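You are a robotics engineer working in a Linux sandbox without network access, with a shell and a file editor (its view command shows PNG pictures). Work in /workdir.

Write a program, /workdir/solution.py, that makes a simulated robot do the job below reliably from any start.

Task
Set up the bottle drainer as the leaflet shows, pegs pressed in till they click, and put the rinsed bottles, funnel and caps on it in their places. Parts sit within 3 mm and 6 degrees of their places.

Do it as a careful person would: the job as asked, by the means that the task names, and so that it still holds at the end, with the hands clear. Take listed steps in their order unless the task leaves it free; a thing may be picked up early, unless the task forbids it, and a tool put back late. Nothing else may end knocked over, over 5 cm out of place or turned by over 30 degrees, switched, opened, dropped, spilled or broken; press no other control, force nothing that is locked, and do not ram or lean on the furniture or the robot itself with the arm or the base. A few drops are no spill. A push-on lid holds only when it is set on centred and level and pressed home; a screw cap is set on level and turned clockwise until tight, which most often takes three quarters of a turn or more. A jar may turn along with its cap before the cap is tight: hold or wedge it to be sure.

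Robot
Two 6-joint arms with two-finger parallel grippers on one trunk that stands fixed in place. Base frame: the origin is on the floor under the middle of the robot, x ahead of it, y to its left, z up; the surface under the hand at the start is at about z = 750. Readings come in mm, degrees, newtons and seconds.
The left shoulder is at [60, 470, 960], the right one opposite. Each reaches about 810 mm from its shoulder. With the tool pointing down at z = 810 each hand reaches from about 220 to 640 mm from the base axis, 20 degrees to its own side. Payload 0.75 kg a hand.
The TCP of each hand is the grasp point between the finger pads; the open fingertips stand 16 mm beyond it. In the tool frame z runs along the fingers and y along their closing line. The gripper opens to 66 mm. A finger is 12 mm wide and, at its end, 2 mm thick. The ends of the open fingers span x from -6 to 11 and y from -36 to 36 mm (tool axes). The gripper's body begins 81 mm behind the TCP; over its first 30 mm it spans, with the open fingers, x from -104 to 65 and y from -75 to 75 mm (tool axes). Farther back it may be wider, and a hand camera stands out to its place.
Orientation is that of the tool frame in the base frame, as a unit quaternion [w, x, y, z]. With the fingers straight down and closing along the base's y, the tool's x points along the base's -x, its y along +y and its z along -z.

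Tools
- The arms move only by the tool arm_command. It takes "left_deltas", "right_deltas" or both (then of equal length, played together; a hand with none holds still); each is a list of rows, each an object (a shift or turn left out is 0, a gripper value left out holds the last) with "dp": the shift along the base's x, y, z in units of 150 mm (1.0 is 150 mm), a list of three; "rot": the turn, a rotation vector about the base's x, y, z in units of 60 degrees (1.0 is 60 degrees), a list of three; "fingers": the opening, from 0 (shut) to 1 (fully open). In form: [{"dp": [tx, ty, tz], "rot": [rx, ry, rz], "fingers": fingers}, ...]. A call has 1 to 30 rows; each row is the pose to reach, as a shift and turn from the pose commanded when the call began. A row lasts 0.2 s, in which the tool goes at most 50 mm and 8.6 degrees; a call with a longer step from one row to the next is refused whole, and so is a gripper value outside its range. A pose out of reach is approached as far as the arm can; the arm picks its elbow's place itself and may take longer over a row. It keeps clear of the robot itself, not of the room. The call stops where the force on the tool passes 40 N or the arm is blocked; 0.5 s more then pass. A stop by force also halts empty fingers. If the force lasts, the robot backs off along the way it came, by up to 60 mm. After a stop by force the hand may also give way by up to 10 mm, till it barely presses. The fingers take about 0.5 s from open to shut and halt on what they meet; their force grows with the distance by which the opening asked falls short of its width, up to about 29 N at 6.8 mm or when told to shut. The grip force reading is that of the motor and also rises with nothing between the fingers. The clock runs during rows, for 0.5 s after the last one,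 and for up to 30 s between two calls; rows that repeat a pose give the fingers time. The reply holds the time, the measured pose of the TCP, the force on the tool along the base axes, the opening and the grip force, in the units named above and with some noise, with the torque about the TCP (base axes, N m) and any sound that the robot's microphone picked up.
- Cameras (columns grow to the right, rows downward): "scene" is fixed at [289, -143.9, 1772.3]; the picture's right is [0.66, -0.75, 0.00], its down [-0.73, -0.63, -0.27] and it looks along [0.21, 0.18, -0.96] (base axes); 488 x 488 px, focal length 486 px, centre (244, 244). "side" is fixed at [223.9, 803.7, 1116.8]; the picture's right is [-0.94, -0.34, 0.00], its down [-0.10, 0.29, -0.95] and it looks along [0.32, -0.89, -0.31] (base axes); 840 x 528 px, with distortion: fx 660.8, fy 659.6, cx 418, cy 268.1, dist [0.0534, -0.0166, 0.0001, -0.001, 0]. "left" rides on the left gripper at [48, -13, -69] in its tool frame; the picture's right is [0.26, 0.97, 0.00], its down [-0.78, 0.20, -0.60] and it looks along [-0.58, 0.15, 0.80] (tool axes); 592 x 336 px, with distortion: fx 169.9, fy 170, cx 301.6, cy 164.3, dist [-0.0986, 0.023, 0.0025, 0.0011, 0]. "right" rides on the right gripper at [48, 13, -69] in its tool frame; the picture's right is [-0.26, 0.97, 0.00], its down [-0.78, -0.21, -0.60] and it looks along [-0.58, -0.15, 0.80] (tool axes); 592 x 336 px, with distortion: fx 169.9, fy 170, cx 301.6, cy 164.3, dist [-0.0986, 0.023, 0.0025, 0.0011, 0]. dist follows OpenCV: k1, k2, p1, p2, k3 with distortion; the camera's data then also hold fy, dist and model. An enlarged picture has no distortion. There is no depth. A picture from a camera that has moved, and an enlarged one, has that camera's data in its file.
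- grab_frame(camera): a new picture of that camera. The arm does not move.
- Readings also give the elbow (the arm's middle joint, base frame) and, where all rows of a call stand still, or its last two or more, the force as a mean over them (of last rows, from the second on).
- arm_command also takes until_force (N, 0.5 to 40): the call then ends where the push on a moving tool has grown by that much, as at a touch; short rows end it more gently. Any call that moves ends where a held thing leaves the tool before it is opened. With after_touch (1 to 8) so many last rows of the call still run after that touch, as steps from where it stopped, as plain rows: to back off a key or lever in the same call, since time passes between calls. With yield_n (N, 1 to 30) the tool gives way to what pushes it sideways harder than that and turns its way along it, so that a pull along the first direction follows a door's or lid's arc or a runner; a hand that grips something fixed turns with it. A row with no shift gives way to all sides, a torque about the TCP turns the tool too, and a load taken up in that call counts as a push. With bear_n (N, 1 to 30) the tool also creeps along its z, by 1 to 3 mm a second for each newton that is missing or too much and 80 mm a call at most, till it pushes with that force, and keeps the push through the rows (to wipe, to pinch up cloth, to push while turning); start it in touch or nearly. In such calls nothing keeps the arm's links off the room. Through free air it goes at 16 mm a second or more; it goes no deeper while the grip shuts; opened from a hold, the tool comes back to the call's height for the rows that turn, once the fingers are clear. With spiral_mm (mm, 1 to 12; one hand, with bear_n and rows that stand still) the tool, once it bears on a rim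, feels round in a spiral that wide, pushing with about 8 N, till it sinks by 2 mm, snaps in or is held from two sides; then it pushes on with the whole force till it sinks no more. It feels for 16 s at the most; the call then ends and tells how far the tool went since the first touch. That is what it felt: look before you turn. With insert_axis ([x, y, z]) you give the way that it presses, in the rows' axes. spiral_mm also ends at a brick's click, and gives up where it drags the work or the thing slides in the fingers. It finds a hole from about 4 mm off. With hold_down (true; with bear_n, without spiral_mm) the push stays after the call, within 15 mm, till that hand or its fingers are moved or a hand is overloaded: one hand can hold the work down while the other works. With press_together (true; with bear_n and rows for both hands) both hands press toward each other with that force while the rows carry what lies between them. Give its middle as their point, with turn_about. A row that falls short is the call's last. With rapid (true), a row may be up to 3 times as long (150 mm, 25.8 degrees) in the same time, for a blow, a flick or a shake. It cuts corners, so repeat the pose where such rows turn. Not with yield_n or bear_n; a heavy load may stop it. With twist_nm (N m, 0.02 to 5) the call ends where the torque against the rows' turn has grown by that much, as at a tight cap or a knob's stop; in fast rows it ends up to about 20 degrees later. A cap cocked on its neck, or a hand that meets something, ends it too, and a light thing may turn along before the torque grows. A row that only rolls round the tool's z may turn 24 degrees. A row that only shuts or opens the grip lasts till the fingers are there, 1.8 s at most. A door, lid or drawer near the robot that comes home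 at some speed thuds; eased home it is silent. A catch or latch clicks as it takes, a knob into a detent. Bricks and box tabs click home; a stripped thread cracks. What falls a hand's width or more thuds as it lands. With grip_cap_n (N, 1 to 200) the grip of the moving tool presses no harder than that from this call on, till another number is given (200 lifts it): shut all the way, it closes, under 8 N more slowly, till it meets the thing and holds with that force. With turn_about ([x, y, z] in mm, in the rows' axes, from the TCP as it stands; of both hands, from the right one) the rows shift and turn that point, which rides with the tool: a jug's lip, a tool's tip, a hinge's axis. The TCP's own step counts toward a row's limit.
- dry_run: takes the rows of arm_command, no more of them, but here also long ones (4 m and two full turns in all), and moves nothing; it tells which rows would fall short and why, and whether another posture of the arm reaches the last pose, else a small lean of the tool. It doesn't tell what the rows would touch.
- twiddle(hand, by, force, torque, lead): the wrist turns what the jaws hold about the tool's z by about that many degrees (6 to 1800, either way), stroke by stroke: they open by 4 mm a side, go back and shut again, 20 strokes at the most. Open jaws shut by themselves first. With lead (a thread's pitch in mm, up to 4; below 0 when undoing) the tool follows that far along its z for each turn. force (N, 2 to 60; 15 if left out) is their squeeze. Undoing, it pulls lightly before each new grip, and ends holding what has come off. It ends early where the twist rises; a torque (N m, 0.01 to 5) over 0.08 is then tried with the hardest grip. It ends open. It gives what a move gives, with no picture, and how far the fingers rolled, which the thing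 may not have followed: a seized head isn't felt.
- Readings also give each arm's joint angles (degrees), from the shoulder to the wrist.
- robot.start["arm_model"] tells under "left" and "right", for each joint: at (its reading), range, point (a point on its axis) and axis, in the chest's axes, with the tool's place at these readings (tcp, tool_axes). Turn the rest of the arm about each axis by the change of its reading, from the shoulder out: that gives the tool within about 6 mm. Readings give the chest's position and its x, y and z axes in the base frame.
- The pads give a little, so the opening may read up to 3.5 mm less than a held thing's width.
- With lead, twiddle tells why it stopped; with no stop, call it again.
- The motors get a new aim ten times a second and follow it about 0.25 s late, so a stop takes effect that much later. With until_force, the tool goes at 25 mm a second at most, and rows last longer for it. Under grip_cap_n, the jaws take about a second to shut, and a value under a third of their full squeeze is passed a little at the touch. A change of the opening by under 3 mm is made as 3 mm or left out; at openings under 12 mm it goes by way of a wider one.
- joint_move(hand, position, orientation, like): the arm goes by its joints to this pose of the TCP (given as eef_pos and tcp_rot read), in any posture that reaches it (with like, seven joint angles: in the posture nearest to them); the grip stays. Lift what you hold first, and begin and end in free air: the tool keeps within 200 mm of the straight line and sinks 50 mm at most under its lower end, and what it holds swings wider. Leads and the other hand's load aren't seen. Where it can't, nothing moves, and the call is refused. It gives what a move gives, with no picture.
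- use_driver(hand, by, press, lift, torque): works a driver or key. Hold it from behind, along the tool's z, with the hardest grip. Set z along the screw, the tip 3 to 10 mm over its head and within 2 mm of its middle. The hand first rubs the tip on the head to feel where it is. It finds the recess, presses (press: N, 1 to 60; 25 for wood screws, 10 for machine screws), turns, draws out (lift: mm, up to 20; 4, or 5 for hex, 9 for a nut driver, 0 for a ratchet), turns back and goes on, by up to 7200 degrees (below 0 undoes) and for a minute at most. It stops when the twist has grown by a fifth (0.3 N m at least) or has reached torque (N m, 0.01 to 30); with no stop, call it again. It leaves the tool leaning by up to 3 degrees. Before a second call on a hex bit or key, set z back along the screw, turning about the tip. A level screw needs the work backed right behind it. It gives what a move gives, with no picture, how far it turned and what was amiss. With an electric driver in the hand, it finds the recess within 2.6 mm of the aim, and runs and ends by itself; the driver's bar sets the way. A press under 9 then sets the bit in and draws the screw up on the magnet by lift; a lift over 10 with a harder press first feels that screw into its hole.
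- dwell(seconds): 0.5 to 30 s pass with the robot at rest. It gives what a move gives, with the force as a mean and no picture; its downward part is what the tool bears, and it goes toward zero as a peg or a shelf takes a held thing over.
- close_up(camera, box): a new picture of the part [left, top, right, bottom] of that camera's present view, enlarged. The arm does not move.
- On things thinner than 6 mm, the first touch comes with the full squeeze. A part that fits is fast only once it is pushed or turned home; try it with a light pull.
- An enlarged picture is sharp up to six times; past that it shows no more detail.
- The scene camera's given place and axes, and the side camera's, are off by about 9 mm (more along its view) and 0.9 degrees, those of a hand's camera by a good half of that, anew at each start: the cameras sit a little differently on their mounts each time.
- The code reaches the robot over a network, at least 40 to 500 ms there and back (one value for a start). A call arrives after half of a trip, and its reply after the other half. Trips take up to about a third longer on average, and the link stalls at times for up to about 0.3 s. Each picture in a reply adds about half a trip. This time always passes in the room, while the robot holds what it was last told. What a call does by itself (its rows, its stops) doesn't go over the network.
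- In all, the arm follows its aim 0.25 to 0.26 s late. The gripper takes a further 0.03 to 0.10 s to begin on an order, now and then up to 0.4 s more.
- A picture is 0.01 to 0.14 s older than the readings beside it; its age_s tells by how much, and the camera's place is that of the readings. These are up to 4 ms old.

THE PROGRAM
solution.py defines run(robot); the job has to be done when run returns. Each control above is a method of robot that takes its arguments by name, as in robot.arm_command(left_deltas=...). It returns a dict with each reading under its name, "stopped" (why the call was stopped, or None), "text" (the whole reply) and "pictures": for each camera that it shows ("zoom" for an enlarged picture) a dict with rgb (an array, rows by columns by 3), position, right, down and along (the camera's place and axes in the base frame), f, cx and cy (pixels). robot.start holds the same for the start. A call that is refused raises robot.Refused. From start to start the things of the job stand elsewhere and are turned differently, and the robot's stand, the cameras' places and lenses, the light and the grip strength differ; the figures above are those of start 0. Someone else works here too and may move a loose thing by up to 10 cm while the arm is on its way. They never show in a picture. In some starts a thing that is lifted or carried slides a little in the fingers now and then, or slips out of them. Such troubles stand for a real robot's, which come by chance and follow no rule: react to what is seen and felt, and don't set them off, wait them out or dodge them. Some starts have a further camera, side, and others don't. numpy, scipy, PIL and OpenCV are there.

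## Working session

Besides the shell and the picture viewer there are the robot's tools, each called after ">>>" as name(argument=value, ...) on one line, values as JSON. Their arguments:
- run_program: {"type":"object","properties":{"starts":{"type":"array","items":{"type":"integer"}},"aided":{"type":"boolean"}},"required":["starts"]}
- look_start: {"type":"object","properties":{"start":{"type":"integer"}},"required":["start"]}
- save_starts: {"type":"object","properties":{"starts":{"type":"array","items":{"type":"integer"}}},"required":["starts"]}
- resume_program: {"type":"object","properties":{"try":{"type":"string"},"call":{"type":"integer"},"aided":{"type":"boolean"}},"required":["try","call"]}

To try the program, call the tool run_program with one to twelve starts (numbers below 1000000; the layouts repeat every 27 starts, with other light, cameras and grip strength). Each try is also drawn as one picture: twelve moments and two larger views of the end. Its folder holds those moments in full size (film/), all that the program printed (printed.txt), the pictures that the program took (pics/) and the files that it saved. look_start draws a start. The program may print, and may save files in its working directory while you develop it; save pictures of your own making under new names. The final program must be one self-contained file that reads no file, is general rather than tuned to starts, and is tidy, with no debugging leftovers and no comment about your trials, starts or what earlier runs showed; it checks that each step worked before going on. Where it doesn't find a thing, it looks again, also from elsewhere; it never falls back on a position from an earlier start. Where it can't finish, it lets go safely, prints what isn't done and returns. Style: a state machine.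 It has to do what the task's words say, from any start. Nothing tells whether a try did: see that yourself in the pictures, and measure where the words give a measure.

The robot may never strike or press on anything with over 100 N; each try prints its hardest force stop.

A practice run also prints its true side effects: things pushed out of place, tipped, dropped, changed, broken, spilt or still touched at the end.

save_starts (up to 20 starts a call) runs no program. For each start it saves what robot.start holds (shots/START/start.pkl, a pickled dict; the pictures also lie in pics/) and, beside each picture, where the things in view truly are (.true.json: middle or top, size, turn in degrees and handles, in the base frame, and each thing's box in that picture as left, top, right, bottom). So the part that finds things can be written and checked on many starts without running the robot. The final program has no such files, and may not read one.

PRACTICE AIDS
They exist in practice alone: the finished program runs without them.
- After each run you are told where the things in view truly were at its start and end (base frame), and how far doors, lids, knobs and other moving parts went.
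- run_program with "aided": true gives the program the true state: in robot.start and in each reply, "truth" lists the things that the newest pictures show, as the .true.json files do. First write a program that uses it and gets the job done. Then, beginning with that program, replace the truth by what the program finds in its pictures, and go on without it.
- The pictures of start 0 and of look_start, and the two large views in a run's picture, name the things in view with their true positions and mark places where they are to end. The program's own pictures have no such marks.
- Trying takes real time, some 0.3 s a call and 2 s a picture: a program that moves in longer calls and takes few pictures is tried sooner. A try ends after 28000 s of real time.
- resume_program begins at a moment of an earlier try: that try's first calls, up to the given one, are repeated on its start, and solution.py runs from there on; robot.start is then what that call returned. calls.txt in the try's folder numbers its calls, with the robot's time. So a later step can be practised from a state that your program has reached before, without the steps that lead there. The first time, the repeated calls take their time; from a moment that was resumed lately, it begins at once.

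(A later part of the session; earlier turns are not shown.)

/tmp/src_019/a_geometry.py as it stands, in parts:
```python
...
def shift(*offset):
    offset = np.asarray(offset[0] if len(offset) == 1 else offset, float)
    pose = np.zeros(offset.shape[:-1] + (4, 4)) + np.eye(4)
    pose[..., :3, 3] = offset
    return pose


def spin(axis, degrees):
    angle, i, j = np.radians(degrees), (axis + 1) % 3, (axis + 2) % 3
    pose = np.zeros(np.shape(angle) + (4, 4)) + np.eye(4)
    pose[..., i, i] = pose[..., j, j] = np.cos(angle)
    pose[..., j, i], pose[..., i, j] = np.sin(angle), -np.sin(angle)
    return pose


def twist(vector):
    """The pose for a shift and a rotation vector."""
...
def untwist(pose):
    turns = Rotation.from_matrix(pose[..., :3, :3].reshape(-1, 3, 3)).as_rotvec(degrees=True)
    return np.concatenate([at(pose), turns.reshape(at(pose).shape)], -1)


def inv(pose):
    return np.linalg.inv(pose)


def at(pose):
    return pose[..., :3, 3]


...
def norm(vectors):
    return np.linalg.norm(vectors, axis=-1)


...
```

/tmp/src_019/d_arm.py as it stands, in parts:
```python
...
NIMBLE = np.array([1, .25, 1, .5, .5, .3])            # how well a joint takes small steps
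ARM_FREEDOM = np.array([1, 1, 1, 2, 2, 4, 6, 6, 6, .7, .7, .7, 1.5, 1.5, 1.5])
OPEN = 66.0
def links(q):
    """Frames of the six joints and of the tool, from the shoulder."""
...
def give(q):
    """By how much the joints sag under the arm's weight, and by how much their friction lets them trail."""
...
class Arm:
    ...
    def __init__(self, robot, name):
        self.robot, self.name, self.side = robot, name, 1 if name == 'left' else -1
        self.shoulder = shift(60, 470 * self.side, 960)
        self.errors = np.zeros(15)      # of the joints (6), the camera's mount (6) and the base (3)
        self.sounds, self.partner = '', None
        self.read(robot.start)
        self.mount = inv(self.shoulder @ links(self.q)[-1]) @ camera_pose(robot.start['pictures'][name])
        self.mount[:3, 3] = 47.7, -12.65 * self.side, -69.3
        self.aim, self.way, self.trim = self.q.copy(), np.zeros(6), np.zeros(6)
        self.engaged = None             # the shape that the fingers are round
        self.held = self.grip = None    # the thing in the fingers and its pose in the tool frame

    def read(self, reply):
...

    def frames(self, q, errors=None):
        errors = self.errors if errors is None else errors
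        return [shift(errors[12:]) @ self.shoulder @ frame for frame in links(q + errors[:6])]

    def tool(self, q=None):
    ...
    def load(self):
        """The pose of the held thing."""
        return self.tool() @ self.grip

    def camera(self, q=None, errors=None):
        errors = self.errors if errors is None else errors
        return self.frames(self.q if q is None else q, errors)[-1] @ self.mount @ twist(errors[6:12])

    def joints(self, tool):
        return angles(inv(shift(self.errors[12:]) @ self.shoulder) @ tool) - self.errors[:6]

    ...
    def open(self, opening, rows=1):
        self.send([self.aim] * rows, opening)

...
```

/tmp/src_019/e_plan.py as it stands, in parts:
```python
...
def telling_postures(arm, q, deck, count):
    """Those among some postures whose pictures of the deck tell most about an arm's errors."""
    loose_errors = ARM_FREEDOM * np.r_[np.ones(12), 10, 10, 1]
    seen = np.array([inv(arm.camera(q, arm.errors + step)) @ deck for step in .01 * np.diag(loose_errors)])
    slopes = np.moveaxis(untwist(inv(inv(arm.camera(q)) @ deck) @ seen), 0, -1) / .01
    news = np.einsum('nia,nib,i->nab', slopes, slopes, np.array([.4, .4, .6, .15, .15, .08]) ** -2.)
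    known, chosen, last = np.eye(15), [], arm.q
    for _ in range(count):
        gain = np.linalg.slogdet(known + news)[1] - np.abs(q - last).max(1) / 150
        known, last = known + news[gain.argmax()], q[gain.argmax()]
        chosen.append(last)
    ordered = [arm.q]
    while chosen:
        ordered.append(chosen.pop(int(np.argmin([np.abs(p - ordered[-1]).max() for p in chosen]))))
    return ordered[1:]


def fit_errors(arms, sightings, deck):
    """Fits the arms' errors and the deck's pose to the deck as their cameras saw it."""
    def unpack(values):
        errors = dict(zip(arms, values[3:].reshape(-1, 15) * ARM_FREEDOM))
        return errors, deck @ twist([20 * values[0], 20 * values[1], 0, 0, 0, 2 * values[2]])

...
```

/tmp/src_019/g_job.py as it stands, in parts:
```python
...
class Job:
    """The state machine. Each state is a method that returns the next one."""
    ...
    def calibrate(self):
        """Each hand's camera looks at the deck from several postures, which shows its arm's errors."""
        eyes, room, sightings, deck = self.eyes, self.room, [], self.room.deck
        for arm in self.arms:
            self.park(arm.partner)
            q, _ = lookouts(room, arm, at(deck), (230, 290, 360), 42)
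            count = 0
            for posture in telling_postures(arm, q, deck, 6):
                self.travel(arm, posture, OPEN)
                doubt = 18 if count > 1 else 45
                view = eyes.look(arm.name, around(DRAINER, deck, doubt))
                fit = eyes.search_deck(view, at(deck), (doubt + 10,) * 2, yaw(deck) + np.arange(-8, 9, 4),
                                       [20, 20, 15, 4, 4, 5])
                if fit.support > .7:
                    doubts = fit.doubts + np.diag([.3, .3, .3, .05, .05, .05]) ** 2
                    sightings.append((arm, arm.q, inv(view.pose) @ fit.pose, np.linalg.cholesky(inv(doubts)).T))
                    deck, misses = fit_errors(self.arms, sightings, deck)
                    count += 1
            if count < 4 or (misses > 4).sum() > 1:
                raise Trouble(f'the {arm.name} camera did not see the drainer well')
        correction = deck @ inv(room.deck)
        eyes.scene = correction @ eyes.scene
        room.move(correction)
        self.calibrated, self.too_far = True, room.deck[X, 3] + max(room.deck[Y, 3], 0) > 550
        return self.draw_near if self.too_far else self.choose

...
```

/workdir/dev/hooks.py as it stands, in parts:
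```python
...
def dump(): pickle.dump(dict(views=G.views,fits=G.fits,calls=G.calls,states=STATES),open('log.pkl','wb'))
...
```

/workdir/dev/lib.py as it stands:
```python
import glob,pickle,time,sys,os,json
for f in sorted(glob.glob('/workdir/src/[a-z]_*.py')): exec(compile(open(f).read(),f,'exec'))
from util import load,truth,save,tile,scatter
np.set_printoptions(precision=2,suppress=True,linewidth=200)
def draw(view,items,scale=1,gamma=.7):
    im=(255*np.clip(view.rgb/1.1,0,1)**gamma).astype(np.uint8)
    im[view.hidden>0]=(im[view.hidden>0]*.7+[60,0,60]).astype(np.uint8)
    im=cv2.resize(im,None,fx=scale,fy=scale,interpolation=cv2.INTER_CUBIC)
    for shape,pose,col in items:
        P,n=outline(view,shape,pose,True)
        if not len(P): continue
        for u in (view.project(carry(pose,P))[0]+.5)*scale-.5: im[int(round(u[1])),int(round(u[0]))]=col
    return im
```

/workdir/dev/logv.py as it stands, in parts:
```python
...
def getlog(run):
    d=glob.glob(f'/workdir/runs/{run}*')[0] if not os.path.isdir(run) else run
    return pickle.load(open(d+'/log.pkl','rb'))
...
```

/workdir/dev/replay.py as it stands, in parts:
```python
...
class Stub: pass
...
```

```bash
cd /workdir/dev; cat plan2.py | head -30; cat > an30.py <<'EOF'
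from plan2 import *
def sightings(run,s,upto=None):
    L=getlog(f'{run}_start{s}'); S=L['states']; ks=sorted(S); out=[]
    spans=[(a,b) for a,b in zip(ks,ks[1:]) if S[a]['state']=='calibrate']
    best={}
    for f in L['fits']:
        if f['shape']=='DRAINER' and any(a<f['n']<=b for a,b in spans[:upto]):
            i=f['views'][0][0]
            if i not in best or f['support']>best[i]['support']: best[i]=f
    for i,f in best.items():
        v=L['views'][i]
        if f['support']>.85: out.append((v['camera'],v['q'][v['camera']],inv(f['views'][0][1])@f['pose'],f))
    return L,out,S[spans[0][0]]
if __name__=='__main__':
  for s in sys.argv[2:]:
    L,out,st=sightings(sys.argv[1],s,2); r=Stub(); r.start=load(int(s)%27); j=Job(r)
    for a in j.arms: a.mount=st['arms'][a.name]['mount']
    W=np.diag(1/np.array([.35,.35,.45,.1,.1,.07]))
    si=[(getattr(j,c),q,T,W) for c,q,T,f in out]
    deck,m=fit_errors(j.arms,si,st['deck']); deck,m=fit_errors(j.arms,si,deck)
    print(s,'errors',j.right.errors,j.left.errors)
    for a,q,T,_ in si: print('  ',a.name[0],q.round(0),untwist(inv(a.camera(q)@T)@deck),'%.0f'%norm(at(T)))
EOF
export OMP_NUM_THREADS=1 OPENBLAS_NUM_THREADS=1; python an30.py 019 47 48 36 38
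```

```text
from replay import *
def J(run,s,n): 
    L=getlog(f'/workdir/runs/{run}_start{s}'); j=world(L,n,s); i=max(i for i,v in enumerate(L['views']) if v['n']<=n); pose_arms(j,L,i); return j,L
def desc(g):
    z=g[:3,Z]; p=at(g@shift(1.5,0,6)); return 'h%.0f tilt%.0f head%.0f roll%d'%(p[Z],np.degrees(np.arccos(-z[Z])),np.degrees(np.arctan2(z[Y],z[X])),0 if g[Z,X]<=0 else 180)
47 errors [ 0.13  0.15  0.35 -3.72 -0.68 -1.46 -0.2   1.81 -4.15 -0.22  0.39  0.23 -0.01  0.01  2.1 ] [0. 0. 0. 0. 0. 0. 0. 0. 0. 0. 0. 0. 0. 0. 0.]
   r [ 19.  42.  49.  30.  84. -82.] [ 0.39  0.37  0.63 -0.48  0.05  0.  ] 285
   r [ 59.  -4. 121. -50.  36. -16.] [ 0.03  0.11 -0.31 -0.06 -0.41 -0.01] 354
   r [ 63.  45.  64. -47.  72.   9.] [-0.19  0.11 -0.62  0.01 -0.64  0.03] 236
   r [  6.  12. 103.  51.  61.  52.] [ 0.23 -0.03  1.04 -0.14 -0.18 -0.06] 349
   r [  6.  35.  64.  45.  87. 110.] [ 0.36  0.15  0.45 -0.35  0.13  0.01] 347
   r [  70.   38.   71.  -47.   76. -166.] [-0.03 -0.22 -1.02 -0.1  -0.84  0.1 ] 305
   r [ 20.  41.  51.  34.  84. -81.] [ 0.1   0.09  0.42 -0.51  0.02  0.01] 280
   r [ 60.  -4. 121. -47.  36. -13.] [-0.11  0.13 -0.24 -0.04 -0.34 -0.02] 356
   r [ 63.  44.  65. -44.  72.  11.] [-0.21 -0.55 -0.75 -0.13 -0.58 -0.06] 238
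   r [  7.  12. 102.  55.  62.  54.] [-0.21  0.01  0.65 -0.17 -0.1  -0.06] 352
   r [  6.  35.  64.  49.  87. 112.] [-0.07  0.21  0.78 -0.3   0.13  0.03] 352
   r [  70.   38.   72.  -43.   76. -164.] [-0.2  -0.59 -0.99 -0.14 -0.8   0.03] 303
48 errors [ 0.02  0.27  0.06 -2.39  0.12 -1.58 -1.64 -0.06  6.45 -0.48  0.22  0.13 -0.    0.    0.17] [0. 0. 0. 0. 0. 0. 0. 0. 0. 0. 0. 0. 0. 0. 0.]
   r [ 26.  36.  51.  29.  85. -74.] [ 0.38  0.18  0.53 -0.47  0.01 -0.04] 352
   r [  82.   30.   76.  -47.   74. -144.] [-0.24 -0.23 -0.87 -0.02 -0.49  0.07] 354
   r [ 74.   7. 108. -51.  48.  -6.] [ 0.31  0.08 -0.21 -0.03 -0.37  0.01] 351
   r [ 62.  40.  62. -29.  66.  41.] [-0.39  0.07 -0.29 -0.04 -0.26  0.05] 219
   r [16. 27. 78. 47. 75. 83.] [ 0.72  0.01  1.26 -0.38  0.03 -0.09] 348
   r [ 36.  -5. 126.  47.  23.  28.] [ 0.35 -0.   -0.18  0.08 -0.11 -0.01] 349
   r [ 26.  35.  51.  31.  85. -72.] [-0.33  0.13  0.54 -0.48  0.08  0.06] 351
   r [  82.   29.   76.  -45.   74. -142.] [-0.11 -0.   -0.8   0.01 -0.49  0.02] 354
   r [ 74.   7. 108. -49.  47.  -4.] [ 0.16 -0.28 -0.53 -0.06 -0.32 -0.01] 351
   r [ 62.  39.  62. -27.  65.  43.] [-0.47 -0.12  0.01 -0.1  -0.18 -0.04] 223
   r [16. 27. 78. 49. 75. 85.] [-0.61  0.04  0.68 -0.41  0.15  0.01] 351
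   r [ 36.  -5. 127.  50.  23.  29.] [ 0.27  0.11  0.15  0.09 -0.13 -0.03] 351
36 errors [ 0.39  0.4  -0.44 -1.96  3.33  0.66  1.36 -0.83  1.51 -0.06  0.24  0.18  0.07  0.65 -0.94] [ -1.01  -0.03  -0.22   1.36   1.46   4.57  -2.97  -2.62 -10.79  -0.25  -0.38  -0.08  -0.07  -0.65  -1.42]
   r [ 86.  41.  55. -43.  97.  16.] [0.09 0.35 0.24 0.02 0.25 0.03] 362
   r [ 39. -20. 139.  40.  23.  97.] [-0.23  1.28  1.    0.01 -0.18 -0.  ] 359
   r [ 15.  38.  59.  43.  96. 104.] [ 0.27 -0.02 -0.42 -0.34  0.05  0.04] 352
   r [ 78.  36.  50. -30.  97. 155.] [ 0.15 -0.38  0.29  0.02  0.13 -0.01] 359
   r [ 69. -18. 140. -52.  26. 160.] [-0.12 -0.23 -1.43 -0.01  0.04  0.02] 356
   l [-29.   3. 117. -55.  42.  -2.] [-0.31 -0.18 -0.61  0.03 -0.14 -0.02] 365
   l [-49.  46.  46.  -8.  76.   2.] [ 0.02  0.24  0.23 -0.12  0.26 -0.12] 238
   l [-70.  -3. 120.  46.  30.  26.] [ 0.2  -0.2  -0.1   0.08 -0.05  0.11] 368
   l [-88.  37.  62.  45.  82.  85.] [-0.22  0.14  0.75 -0.04  0.42  0.03] 374
   l [-86.  15. 100.  51.  56. 147.] [ 0.28 -0.44  0.16 -0.05  0.31 -0.06] 371
   l [ -24.   21.   88.  -48.   67. -115.] [ 0.14  0.21 -0.4  -0.05  0.06  0.04] 358
   r [ 29.  37.  58.  32.  83. -94.] [-0.19 -0.42  0.68 -0.14 -0.08 -0.05] 288
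   r [ 86.  40.  55. -41.  94.  14.] [-0.02  0.14 -0.17 -0.01  0.28 -0.02] 362
   r [ 39. -20. 140.  43.  20.  95.] [-0.05  1.47  1.16 -0.01 -0.19  0.01] 363
   r [ 14.  37.  60.  45.  92. 103.] [ 0.47 -0.1  -0.38 -0.35  0.03  0.  ] 357
   r [ 77.  36.  50. -28.  94. 154.] [ 0.03 -0.7  -0.08 -0.    0.1  -0.06] 360
   r [ 69. -18. 140. -49.  23. 159.] [-0.34 -0.14 -1.53 -0.    0.11  0.02] 361
   l [-30.   3. 117. -55.  42.  -3.] [ 0.04 -0.03 -0.46  0.   -0.12  0.04] 364
   l [-50.  45.  47.  -8.  75.   2.] [ 0.02  0.23  0.34 -0.13  0.23 -0.07] 237
   l [-70.  -3. 120.  46.  30.  26.] [-0.03 -0.39 -0.23  0.08 -0.03  0.11] 368
   l [-88.  37.  62.  46.  82.  85.] [-0.26 -0.14  0.46 -0.03  0.47 -0.03] 374
   l [-86.  15. 100.  51.  56. 147.] [ 0.18  0.09  0.25 -0.01  0.35 -0.02] 372
   l [ -24.   21.   88.  -48.   67. -116.] [-0.08  0.39 -0.51 -0.05  0.09 -0.01] 358
38 errors [-0.04 -0.09  0.33  0.41 -1.98  0.46  1.26 -0.06  0.79  0.58 -0.01 -0.01  0.11  2.    1.25] [-0.85  0.18  0.06  3.97 -0.72 -3.51  1.04 -0.14  9.   -0.34 -0.08 -0.19 -0.11 -2.    0.03]
   r [ 22.  42.  50.  30.  83. -80.] [ 0.14  0.04 -0.   -0.15 -0.02  0.04] 308
   r [ 63.  -1. 118. -51.  39. -13.] [-0.04  0.13 -0.05  0.09  0.02 -0.04] 360
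   r [ 65.  48.  57. -47.  76.   8.] [-0.15  0.03  0.01  0.01  0.09 -0.06] 217
   r [ 10.  11. 104.  51.  59.  54.] [-0.21 -0.17  0.27 -0.16 -0.1  -0.03] 374
   r [  8.  34.  65.  45.  85. 112.] [ 0.06  0.18 -0.06 -0.05  0.07  0.02] 380
   r [  67.   44.   70.  -48.   71. -164.] [ 0.21 -0.12 -0.06 -0.03  0.08  0.03] 212
   l [-40.   2. 117. -40.  23. -67.] [ 0.01  0.01 -0.38 -0.   -0.19  0.01] 348
   l [ -20.   36.   63.  -46.   77. -121.] [ 0.32 -0.42  0.12  0.22  0.27 -0.09] 341
   l [-78.  34.  66.  46.  75.   1.] [ 0.07  0.08 -0.32 -0.01 -0.15 -0.03] 354
   l [-80.  39.  60.  46.  77. 121.] [-0.42  0.41  0.02 -0.06 -0.13  0.02] 362
   l [-45.  26.  98. -44.  16. 144.] [-0.02 -0.17  0.6   0.12 -0.12  0.12] 217
```

```bash
cd /workdir/dev; cat > an31.py <<'EOF'
from an30 import *
import multiprocessing as mp
def chain(q,e,ex):
    # ex: 7x6 extra twists before each joint (0..5) and before tool
    q=q+e[:6]; T=np.eye(4)
    steps=[(np.eye(4),Z),(np.eye(4),Y),(shift(59.55,0,300),Y),(shift(0,0,300),Z),(np.eye(4),Y),(np.eye(4),Z)]
    for k,(S,ax) in enumerate(steps):
        T=T@S
        if k in ex: T=T@twist(ex[k])
        T=T@spin(ax,q[...,k])
    return T@shift(0,0,199.74)
def data(run,s):
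    L,out,st=sightings(run,s,3); D=[]
    for h,side in(('right',-1),('left',1)):
        o=[x for x in out if x[0]==h]
        if len(o)>=5: D.append((side,st['arms'][h]['mount'],np.array([x[1] for x in o]),np.array([x[2] for x in o]),st['deck']))
    return D
SD=np.array([.35,.35,.45,.1,.1,.07])
def fit(d,extra=()):
    side,mount,q,T,deck=d
    def res(v):
        e=v[3:18]*ARM_FREEDOM*1.3; ex={}; qq=q.copy()
        for x,val in zip(extra,v[18:]):
            if x[0]=='g':
                tq=np.array([give(p)[0] for p in q]); qq[:,x[1]]+=val*tq[:,x[1]]
            else: ex.setdefault(x[0],np.zeros(6))[x[1]]=val*(3 if x[1]<3 else 1)
        C=shift(e[12:])@shift(60,470*side,960)@chain(qq,e,ex)@mount@twist(e[6:12])
        D=deck@twist([20*v[0],20*v[1],0,0,0,2*v[2]])
        return np.r_[v,(untwist(inv(C@T)@D)/SD).ravel()*np.sqrt(6/len(q))]
    r=least_squares(res,np.zeros(18+len(extra)),max_nfev=12)
    return (r.fun[len(r.x):]**2).sum(),r.x
if __name__=='__main__':
    D=[(run,d.split('start')[1],x) for run in('018','019') for d in sorted(glob.glob(f'/workdir/runs/{run}*')) for x in data(run,d.split('start')[1])]
    pickle.dump(D,open('/tmp/cal.pkl','wb'))
    cands=[()]+[((k,i),) for k in range(6) for i in range(6)]+[(('g',k),) for k in(1,2,3,4,5)]
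    def job(c): return [fit(d[2],c)[0] for d in D]
    with mp.Pool(2) as p: R=p.map(job,cands)
    print([d[1]+'rl'[d[2][0]>0]+':%.0f'%r for d,r in zip(D,R[0])])
    for c,r in sorted(zip(cands,R),key=lambda x:np.sum(x[1]))[:12]: print(c,'%.0f'%np.sum(r),'max %.0f'%np.max(r))
    print('base',np.sum(R[0]))
EOF
export OMP_NUM_THREADS=1 OPENBLAS_NUM_THREADS=1; time python an31.py
```

```text
['0l:15', '1r:36', '1l:27', '10r:120', '10l:14', '13r:12', '13l:14', '15r:47', '15l:15', '18r:36', '18l:27', '19r:15', '2r:91', '2l:43', '3r:27', '3l:56', '4r:12', '4l:55', '6r:15', '6l:36', '8r:16', '8l:68', '32r:9', '32l:27', '34r:24', '34l:28', '36r:78', '36l:55', '38r:13', '38l:43', '39r:16', '39l:15', '41r:33', '41l:17', '43r:34', '43l:17', '44r:15', '44l:21', '47r:165', '48r:100', '49r:24', '49l:12', '50r:18', '50l:21']
((0, 4),) 845 max 73
((4, 1),) 1036 max 74
((5, 1),) 1036 max 74
((0, 3),) 1273 max 95
(('g', 3),) 1360 max 151
((3, 1),) 1463 max 151
((1, 1),) 1463 max 151
((2, 1),) 1463 max 151
((2, 5),) 1465 max 156
((1, 3),) 1468 max 152
((3, 3),) 1489 max 154
(('g', 4),) 1497 max 165
base 1582.5595697028207
real	2m45.517s
user	3m6.651s
sys	0m1.501s
```

```bash
cd /workdir/dev; cat > an32.py <<'EOF'
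from an31 import *
D=pickle.load(open('/tmp/cal.pkl','rb'))
base=((0,3),(0,4))
cands=[base]+[base+(c,) for c in [(4,1),(4,0),(5,0),(3,0),(3,1),(1,3),(2,3),(2,5),(4,3),(5,3),(3,3),(2,2),(3,2),('g',1),('g',2),('g',3),('g',4)]]
def job(c): return [fit(d[2],c) for d in D]
with mp.Pool(2) as p: R=p.map(job,cands)
print([d[1]+'rl'[d[2][0]>0]+':%.0f(%.1f,%.1f)'%(r[0],*r[1][18:20]) for d,r in zip(D,R[0])])
for c,r in sorted(zip(cands,R),key=lambda x:sum(a[0] for a in x[1])): print(c[2:],'%.0f'%sum(a[0] for a in r),'max %.0f'%max(a[0] for a in r),'mean %.2f sd %.2f'%(np.mean([a[1][-1] for a in r]),np.std([a[1][-1] for a in r])))
E=np.array([r[1][3:18]*ARM_FREEDOM*1.3 for r in R[0]]); print('sd',E.std(0),'\nmean',E.mean(0))
EOF
export OMP_NUM_THREADS=1 OPENBLAS_NUM_THREADS=1; time python an32.py
```

```text
['0l:14(-0.0,0.1)', '1r:14(0.1,0.3)', '1l:17(0.2,0.3)', '10r:20(0.2,0.6)', '10l:12(0.1,0.2)', '13r:10(0.1,-0.0)', '13l:8(0.1,-0.1)', '15r:17(-0.3,-0.4)', '15l:12(0.2,-0.0)', '18r:14(0.1,0.3)', '18l:17(0.2,0.3)', '19r:8(-0.3,-0.0)', '2r:31(0.0,-0.5)', '2l:13(-0.1,-0.4)', '3r:18(-0.2,-0.1)', '3l:14(-0.2,-0.6)', '4r:7(-0.2,-0.0)', '4l:14(0.1,0.5)', '6r:13(-0.0,0.1)', '6l:21(0.3,-0.2)', '8r:8(-0.1,0.2)', '8l:14(-0.3,-0.5)', '32r:8(-0.0,0.0)', '32l:21(-0.2,-0.1)', '34r:8(-0.2,-0.2)', '34l:15(0.3,0.2)', '36r:52(-0.4,0.3)', '36l:15(0.0,0.5)', '38r:8(-0.2,0.1)', '38l:28(0.2,-0.2)', '39r:8(-0.1,-0.1)', '39l:8(0.3,0.1)', '41r:9(-0.3,-0.1)', '41l:15(0.1,0.1)', '43r:17(-0.0,0.4)', '43l:17(0.0,-0.0)', '44r:12(-0.0,-0.2)', '44l:8(0.2,-0.2)', '47r:15(-0.3,-0.7)', '48r:19(-0.4,-0.5)', '49r:20(-0.1,0.2)', '49l:12(0.0,-0.0)', '50r:17(-0.0,-0.0)', '50l:18(0.2,-0.1)']
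(('g', 4),) 598 max 52 mean -0.46 sd 0.49
((3, 3),) 609 max 47 mean -0.02 sd 0.05
((4, 3),) 612 max 31 mean -0.00 sd 0.06
((4, 1),) 617 max 29 mean -0.00 sd 0.21
((3, 1),) 617 max 51 mean -0.07 sd 0.16
((5, 3),) 622 max 30 mean -0.00 sd 0.06
((2, 3),) 625 max 44 mean -0.01 sd 0.04
((2, 2),) 626 max 52 mean -0.16 sd 0.16
((1, 3),) 630 max 48 mean 0.02 sd 0.07
((4, 0),) 631 max 52 mean -0.11 sd 0.11
((2, 5),) 631 max 47 mean 0.02 sd 0.07
((3, 2),) 633 max 52 mean 0.15 sd 0.17
(('g', 1),) 635 max 50 mean 0.03 sd 0.08
((5, 0),) 641 max 51 mean 0.01 sd 0.18
((3, 0),) 642 max 51 mean -0.15 sd 0.12
(('g', 3),) 643 max 52 mean 0.08 sd 0.22
(('g', 2),) 657 max 50 mean -0.08 sd 0.26
() 665 max 52 mean -0.01 sd 0.30
sd [0.55 0.3  0.25 2.39 1.36 2.13 3.25 3.21 6.01 0.36 0.26 0.2  0.1  0.14 0.58] 
mean [-0.07 -0.02 -0.02  0.21  0.03  0.86 -0.89 -0.16 -0.64  0.06 -0.04  0.01  0.    0.01  0.33]
real	1m46.671s
user	2m28.796s
sys	0m0.151s
```

```bash
cd /workdir; python - <<'EOF'
def rep(a,b):
    global s
    assert s.count(a)==1,(s.count(a),a)
    s=s.replace(a,b)
p='/workdir/src/d_arm.py'; s=open(p).read()
rep("ARM_FREEDOM = np.array([1, 1, 1, 2, 2, 4, 6, 6, 6, .7, .7, .7, 1.5, 1.5, 1.5])","ARM_FREEDOM = np.array([1, .7, .7, 3, 2, 3, 5, 5, 7, .6, .6, .6, 1.5, 1.5, 1.5, .4, .4])")
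rep("np.zeros(15)      # of the joints (6), the camera's mount (6) and the base (3)","0 * ARM_FREEDOM   # of the joints (6), the camera's mount (6) and the base (5)")
rep('''    def frames(self, q, errors=None):
        errors = self.errors if errors is None else errors
        return [shift(errors[12:]) @ self.shoulder @ frame for frame in links(q + errors[:6])]
''','''    def base(self, errors):
        return self.shoulder @ twist([*errors[12:], 0])

    def frames(self, q, errors=None):
        errors = self.errors if errors is None else errors
        base = self.base(errors)
        return [base @ frame for frame in links(q + errors[:6])]
''')
rep("inv(shift(self.errors[12:]) @ self.shoulder)","inv(self.base(self.errors))")
open(p,'w').write(s)
p='/workdir/src/e_plan.py'; s=open(p).read()
rep("np.r_[np.ones(12), 10, 10, 1]","np.r_[np.ones(12), 10, 10, 1, 1, 1]")
rep("np.eye(15), [], arm.q","np.eye(len(loose_errors)), [], arm.q")
rep("values[3:].reshape(-1, 15)","values[3:].reshape(len(arms), -1)")
open(p,'w').write(s)
p='/workdir/src/g_job.py'; s=open(p).read()
rep("(misses > 4).sum() > 1","(misses > 5 + 2 * self.troubles).sum() > 1")
open(p,'w').write(s)
EOF
cd dev; cat replay.py | head -40; ./tr.sh 019_start32 168 225 170 | grep -v "fit#.*DRAINER\|TRAY\|CAP\|BOTTLE\|FUNNEL"; echo; ./tr.sh 019_start39 148 175 170 | grep -v "fit#.*DRAINER\|TRAY\|CAP\|BOTTLE\|FUNNEL"
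```

```text
"""Replays logged looks with the present source."""
from fin import *
import types
class Stub: pass
def world(L,n,start):
    """A job as it stood at the last state change before call n."""
    r=Stub(); r.start=load(start%27); j=Job(r); st=L['states'][max(k for k in L['states'] if k<n)]
    by={t.name:t for t in j.room.things}
    for a in j.arms:
        d=dict(st['arms'][a.name]); h=d.pop('held'); vars(a).update(d); a.held=h and by[h]
    j.room.deck=st['deck']; j.room.centre=st['centre']; j.eyes.scene=st['scene']; j.eyes.white=st['white']
    for k,v in st['solids'].items(): setattr(j.room,k,[Solid(*s) for s in v])
    for t in j.room.things: t.pose,t.seat,t.slot,t.done,t.tries=(lambda v:v[:2]+v[-3:])(st["things"][t.name])
    j.thing=st['thing'] and by[st['thing']]; j.state=st['state']; j.used=[]
    def look(camera,points,whole=False):
        i=[i for i in j.ids if L['views'][i]['camera']==camera][0]; v=mkview(L,i,white=j.eyes.white[camera]); v.id=i
        far=carry(inv(v.pose),points)[:,Z].max()
        for arm in j.arms:
            balls=arm.balls(load=False)+[0,0,0,1.5 if arm.name==camera else 4]; v.hide_balls(balls[v.project(balls[:,:3])[1]<far])
        j.used.append(v); return v
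    j.eyes.look=look
    return j
def pose_arms(j,L,i):
    for a in j.arms: a.q=L['views'][i]['q'][a.name]; a.opening=L['views'][i]['opening'][a.name]
def true_offset(L,ids,thing,near):
    """True offset of the thing's middle from its place, tilt and turn"""
    tr=[t for i in ids for t in L['views'][i]['truth'] or []]; d=[t for t in tr if t['name']=='bottle drainer']
    name={'peg':'long peg','rail':'cap rail','cap':'rinsed cap','funnel':'small funnel'}.get(thing.shape.kind,'rinsed '+thing.name)
    c=[t for t in tr if t['name']==name and norm(t['centre']-near)<25]
    if not d or not c or 'short' in thing.name: return None
    t=min(c,key=lambda t:norm(t['centre']-near)); D=shift(*d[0]['centre'][:2],DECK)@spin(Z,d[0]['yaw']+90)
    return np.r_[at(inv(D@thing.place@shift(thing.shape.middle))@shift(t['centre'])),min(t['tilt'],180-t['tilt']),(t['yaw']-d[0]['yaw']+90)%180-90]
def compares(run,start):
    """Yields (job, arm, logged fit, index) for each three-camera comparison"""
    L=getlog(f'/workdir/runs/{run}_start{start}')
    for k,f in enumerate(L['fits']):
        if len(f['views'])>1 and f['shape']!='DRAINER' and L['views'][f['views'][0][0]+1]['camera']=='scene':
            i=f['views'][0][0]; j=world(L,L['views'][i]['n'],start); j.ids=[i,i+1,i+2]; pose_arms(j,L,i); arm=getattr(j,L['views'][i]['camera'])
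            if j.state=='adjust': j.thing.seat=None; arm.held=j.thing
            if arm.held: arm.grip=inv(arm.tool())@f['guess']
[168 274] steer right err [-0.52 -0.78 1.09 -0.04 -0.15 -0.01]
[169 276] steer right err [-0.65 0.05 0.68 0.08 -0.02 -0.19]
[170 278] gripped right 8.4 N 26.6
[173 278] fit#179 LONG_PEG teal ['scene', 'left', 'right'] sup 0.94/142 [ 0. 0.3 -0. -0.7 0.9 0. ]
[173 278] measure slide 1.7 offset [-1. -0. 0.] top [4.9 2. ] turn [-0.8 2.6 0.1]
[179 284] creep 6 [ 0.9 0.6 -0.1] -> [ 0.3 0.8 -0.1 -1. 2.3 0.2]
[179 284] == let_go right long peg right h37 tilt47 head-2 roll0 
[181 288] == check right long peg 
[184 288] fit#183 LONG_PEG teal ['scene', 'left', 'right'] sup 0.96/294 [ 1.3 0.8 -0. -0.8 1.2 0. ]
[184 288] seated right long peg sup 0.96/294 [ 0. -0. 0. -0.8 1.2 0. ]
[184 288] seat [ 0. -0.04 0. -0.81 1.2 0.01] miss [3.33 1.45]
[184 288] == fetch cap rail 
[184 288] plan cost 0.3 right h26 tilt35 head0 roll0 
[187 297] fit#184 RAIL teal ['right'] sup 0.98/252 [-0.3 1. 0.4 -0.1 -0. -0.3]
[188 298] steer right err [-0.83 0.26 -0.32 0.02 -0.01 -0.11]
[189 300] steer right err [ 0.32 0.54 2.13 0.04 -0.16 0.06]
[190 301] gripped right 12.6 N 27.1
[191 303] reply: stopped in row 4 (right hand): the held thing left the tool; the commanded pose is now the measured one
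[193 305] TROUBLE fetch cap rail the right arm was stopped: stopped in row 4 (right hand): the held thing left the tool; the commanded pose is now the measured one
[193 305] == recover cap rail right h29 tilt35 head0 roll0 
[194 306] gripped right 0.0 N 21.0
[198 309] == survey cap rail 
[204 314] found funnel[468 262 787] green bottle[456 336 771] pink bottle[452 411 771] purple bottle[305 252 770] orange bottle[301 327 770] yellow bottle[297 402 770] ca
[204 314] == fetch cap rail 
[204 314] plan cost 0.1 left h27 tilt25 head0 roll0 
[206 324] fit#255 RAIL teal ['left'] sup 0.53/167 [-2.9 -0.1 -0.2 0. -0.1 -0.2]
[206 324] fit#256 RAIL teal ['left'] sup 0.53/167 [-2.9 -0.1 -0.2 0. -0.1 -0.2]
[206 324] fit#257 RAIL teal ['left'] sup 0.68/164 [-2.9 -0.9 -0.3 0.1 -0.1 -0.2]
[206 324] fit#258 RAIL teal ['left'] sup 0.66/164 [-2.6 -0.1 -0.2 0. -0.1 -0.2]
[206 324] fit#259 RAIL teal ['left'] sup 0.54/164 [ 2.9 -0.4 0. 0.1 -0.1 -0.2]
[206 324] fit#260 RAIL teal ['left'] sup 0.69/165 [ 3. -0.9 -0.3 0.1 -0.1 -0.2]
[206 324] fit#261 RAIL teal ['left'] sup 0.51/164 [ 2.6 -0.1 -0.2 0.1 -0.2 0.4]
[206 324] fit#262 RAIL teal ['left'] sup 0.06/152 [ 3.4 1.4 0.2 0. -0. -1.5]
[206 324] fit#263 RAIL teal ['left'] sup 0.16/155 [ 3.8 -1.3 -0.3 0. -0. -0.2]
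[206 324] fit#264 RAIL teal ['left'] sup 0.15/161 [ 2.1 -0.2 -0.2 0. -0. 0.7]
[206 324] fit#265 RAIL teal ['left'] sup 0.65/162 [-0.2 0. -3.4 0.2 -2.1 0. ]
[207 326] steer left err [ 1.22 0.24 -0.32 0.08 -0.06 0.08]
[208 328] steer left err [-0.21 -0.33 0.29 -0.02 -0.18 0.21]
[209 329] gripped left 0.0 N 21.5
[209 329] TROUBLE fetch cap rail the fingers did not close on the cap rail
[209 329] == recover cap rail 
[213 332] == survey cap rail 
[219 337] found funnel[468 262 787] green bottle[456 336 771] pink bottle[452 411 771] purple bottle[305 252 770] orange bottle[301 327 770] yellow bottle[297 402 770] ca
[219 337] == fetch cap rail 
[219 337] plan cost 0.1 left h27 tilt25 head0 roll0 
[221 348] fit#331 RAIL teal ['left'] sup 0.51/166 [-3.1 0.3 -0.2 0.1 -0.1 -0.2]
[221 348] fit#332 RAIL teal ['left'] sup 0.51/166 [-3.1 0.3 -0.2 0.1 -0.1 -0.2]
[221 348] fit#333 RAIL teal ['left'] sup 0.65/165 [-3.1 -0.9 -0.4 0. -0.1 -0.2]
[221 348] fit#334 RAIL teal ['left'] sup 0.65/167 [-2.8 -0.2 -0.4 0. -0.1 -0.2]
[221 348] fit#335 RAIL teal ['left'] sup 0.55/168 [ 2.5 1.2 0.2 0.1 -0.1 -0.1]
[221 348] fit#336 RAIL teal ['left'] sup 0.65/167 [ 2.9 -0.9 -0.4 0. -0.1 -0.2]
[221 348] fit#337 RAIL teal ['left'] sup 0.63/166 [ 3. -0.1 -0.3 0. -0.1 -0.1]
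[221 348] fit#338 RAIL teal ['left'] sup 0.08/152 [ 3.2 2.3 0.1 -0. -0. -1.2]
[221 348] fit#339 RAIL teal ['left'] sup 0.15/153 [ 3.2 -1.3 -0.4 0. -0. -0.1]
[221 348] fit#340 RAIL teal ['left'] sup 0.17/155 [ 4.2 -0.5 -0.3 0. -0. -0.3]
[221 348] fit#341 RAIL teal ['left'] sup 0.63/166 [-2.1 0.6 -1.6 1.8 -1.8 1.5]
[222 350] steer left err [ 1.01 -0.59 -0.01 0.12 -0.05 -0.15]
[223 352] steer left err [ 0.3 0.33 0.23 0.23 0.07 -0.04]
[224 353] gripped left 0.0 N 21.3
[224 353] TROUBLE fetch cap rail the fingers did not close on the cap rail
[224 353] == recover cap rail 

[148 279] reply: heard: snap
[148 279] push 12 offset [ 1.21 0.26 -1.16] F [3.6, 1.3, 13.0]
[149 280] == let_go right long peg right h37 tilt45 head-0 roll0 
[151 284] == check right long peg 
[154 284] fit#167 LONG_PEG teal ['scene', 'left', 'right'] sup 0.95/276 [ 0.3 -0.3 -0. 0.2 0.3 -0. ]
[154 284] seated right long peg sup 0.95/276 [ 0. -0.1 -0. 0.1 0.3 -0. ]
[154 284] seat [ 0. -0.08 -0.04 0.14 0.31 -0. ] miss [0.82 0.34]
[154 284] == fetch cap rail 
[154 284] plan cost 1.0 right h27 tilt0 head0 roll0 
[157 294] fit#168 RAIL teal ['right'] sup 0.70/201 [-0.3 1.2 0.3 -0.1 0.1 0.1]
[157 294] fit#169 RAIL teal ['right'] sup 0.70/201 [-0.3 1.2 0.3 -0.1 0.1 0.1]
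[157 294] fit#170 RAIL teal ['right'] sup 0.75/149 [ 0.2 -8.3 -0. -0.1 -0. 0.1]
[157 294] fit#171 RAIL teal ['right'] sup 0.78/135 [-0.4 7.2 -0.1 -0.1 -0. 0.1]
[157 294] fit#172 RAIL teal ['right'] sup 0.19/203 [ 0.1 0.9 0.3 -0. 0. -0.1]
[157 294] fit#173 RAIL teal ['right'] sup 0.17/137 [ 0.6 0.9 -0.1 -0. 0. 0.2]
[157 294] fit#174 RAIL teal ['right'] sup 0.17/137 [ 0.3 2.3 -0.2 0. 0. 0.1]
[157 294] fit#175 RAIL teal ['right'] sup 0.45/195 [-2.7 1.1 0.3 -0. -0. 0.1]
[157 294] fit#176 RAIL teal ['right'] sup 0.84/135 [-5.8 -8. 0.1 -0.1 0. 0.1]
[157 294] fit#177 RAIL teal ['right'] sup 0.21/130 [-5.6 -1. -0. -0. -0. -0.3]
[157 294] fit#178 RAIL teal ['right'] sup 0.70/201 [-0.3 1.4 0.5 -0.2 0.5 0.1]
[158 297] steer right err [ 0.77 0.59 0.1 -0.21 0.16 -0.01]
[159 299] steer right err [ 4.91 1.97 11.43 0.39 -1.43 0.19]
[159 299] TROUBLE fetch cap rail the fingers do not get round the cap rail
[159 299] == recover cap rail 
[163 302] == survey cap rail 
[170 309] found funnel[472 155 787] green bottle[464 229 771] pink bottle[465 304 771] purple bottle[309 155 770] orange bottle[309 230 770] yellow bottle[310 305 770] ca
[170 309] == fetch cap rail 
[170 309] plan cost 0.0 right h27 tilt25 head0 roll0 
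[172 321] fit#245 RAIL teal ['right'] sup 0.15/172 [ 2.9 -1.2 0.1 -0. -0. 0.4]
[172 321] fit#246 RAIL teal ['right'] sup 0.15/171 [ 2.8 -1.1 0.1 -0. -0. 0.4]
[172 321] fit#247 RAIL teal ['right'] sup 0.18/171 [ 1.1 0.2 0.5 -0.1 0. -0.5]
[172 321] fit#248 RAIL teal ['right'] sup 0.08/170 [ 0.7 0.8 0.1 0. -0. 1.2]
[172 321] fit#249 RAIL teal ['right'] sup 0.56/170 [-2.5 -0.3 -0.2 -0. -0. -0.6]
[172 321] fit#250 RAIL teal ['right'] sup 0.61/168 [-3.8 1.6 0.5 -0.1 -0.1 -0.7]
[172 321] fit#251 RAIL teal ['right'] sup 0.53/165 [-1.9 1.6 0.1 -0.1 -0.1 -0.7]
[172 321] fit#252 RAIL teal ['right'] sup 0.19/172 [-1.3 -2.2 -0.2 0.1 -0. -0.4]
[172 321] fit#253 RAIL teal ['right'] sup 0.20/173 [-2.1 0. 0.5 -0.1 0. -0.2]
[172 321] fit#254 RAIL teal ['right'] sup 0.13/172 [-0.2 1.4 -0. -0. -0. -0.3]
[172 321] fit#255 RAIL teal ['right'] sup 0.19/173 [-1.2 2.8 3.3 0.2 -1. 0.7]
[172 321] TROUBLE fetch cap rail the cap rail is not where it was
[172 321] == recover cap rail 
[174 321] == survey cap rail 
```

```bash
cd /workdir/dev; sed -i 's/t.pose,t.seat,t.slot,t.done,t.tries=(lambda v:v\[:2\]+v\[-3:\])(st\["things"\]\[t.name\])/t.pose,t.seat,t.slot,t.done,t.tries,t.clicked=st["things"][t.name]/; s/vars(a).update(d); a.held=h and by\[h\]/vars(a).update(d); a.held=h and by[h]; a.errors=np.r_[a.errors,0,0][:17]/' replay.py; python logv.py 019_start32 F184 F260 F257; cp ../v/log.png ../v/a.png; python logv.py 019_start39 F168 F176 F250 -g; python -c "
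import cv2,numpy as np
a=cv2.imread('/workdir/v/a.png');b=cv2.imread('/workdir/v/log.png');cv2.imwrite('/workdir/v/log.png',np.vstack([a[:800],b[:800]]))"
```

```text
287 views 994 fits
166 views 1112 fits
```

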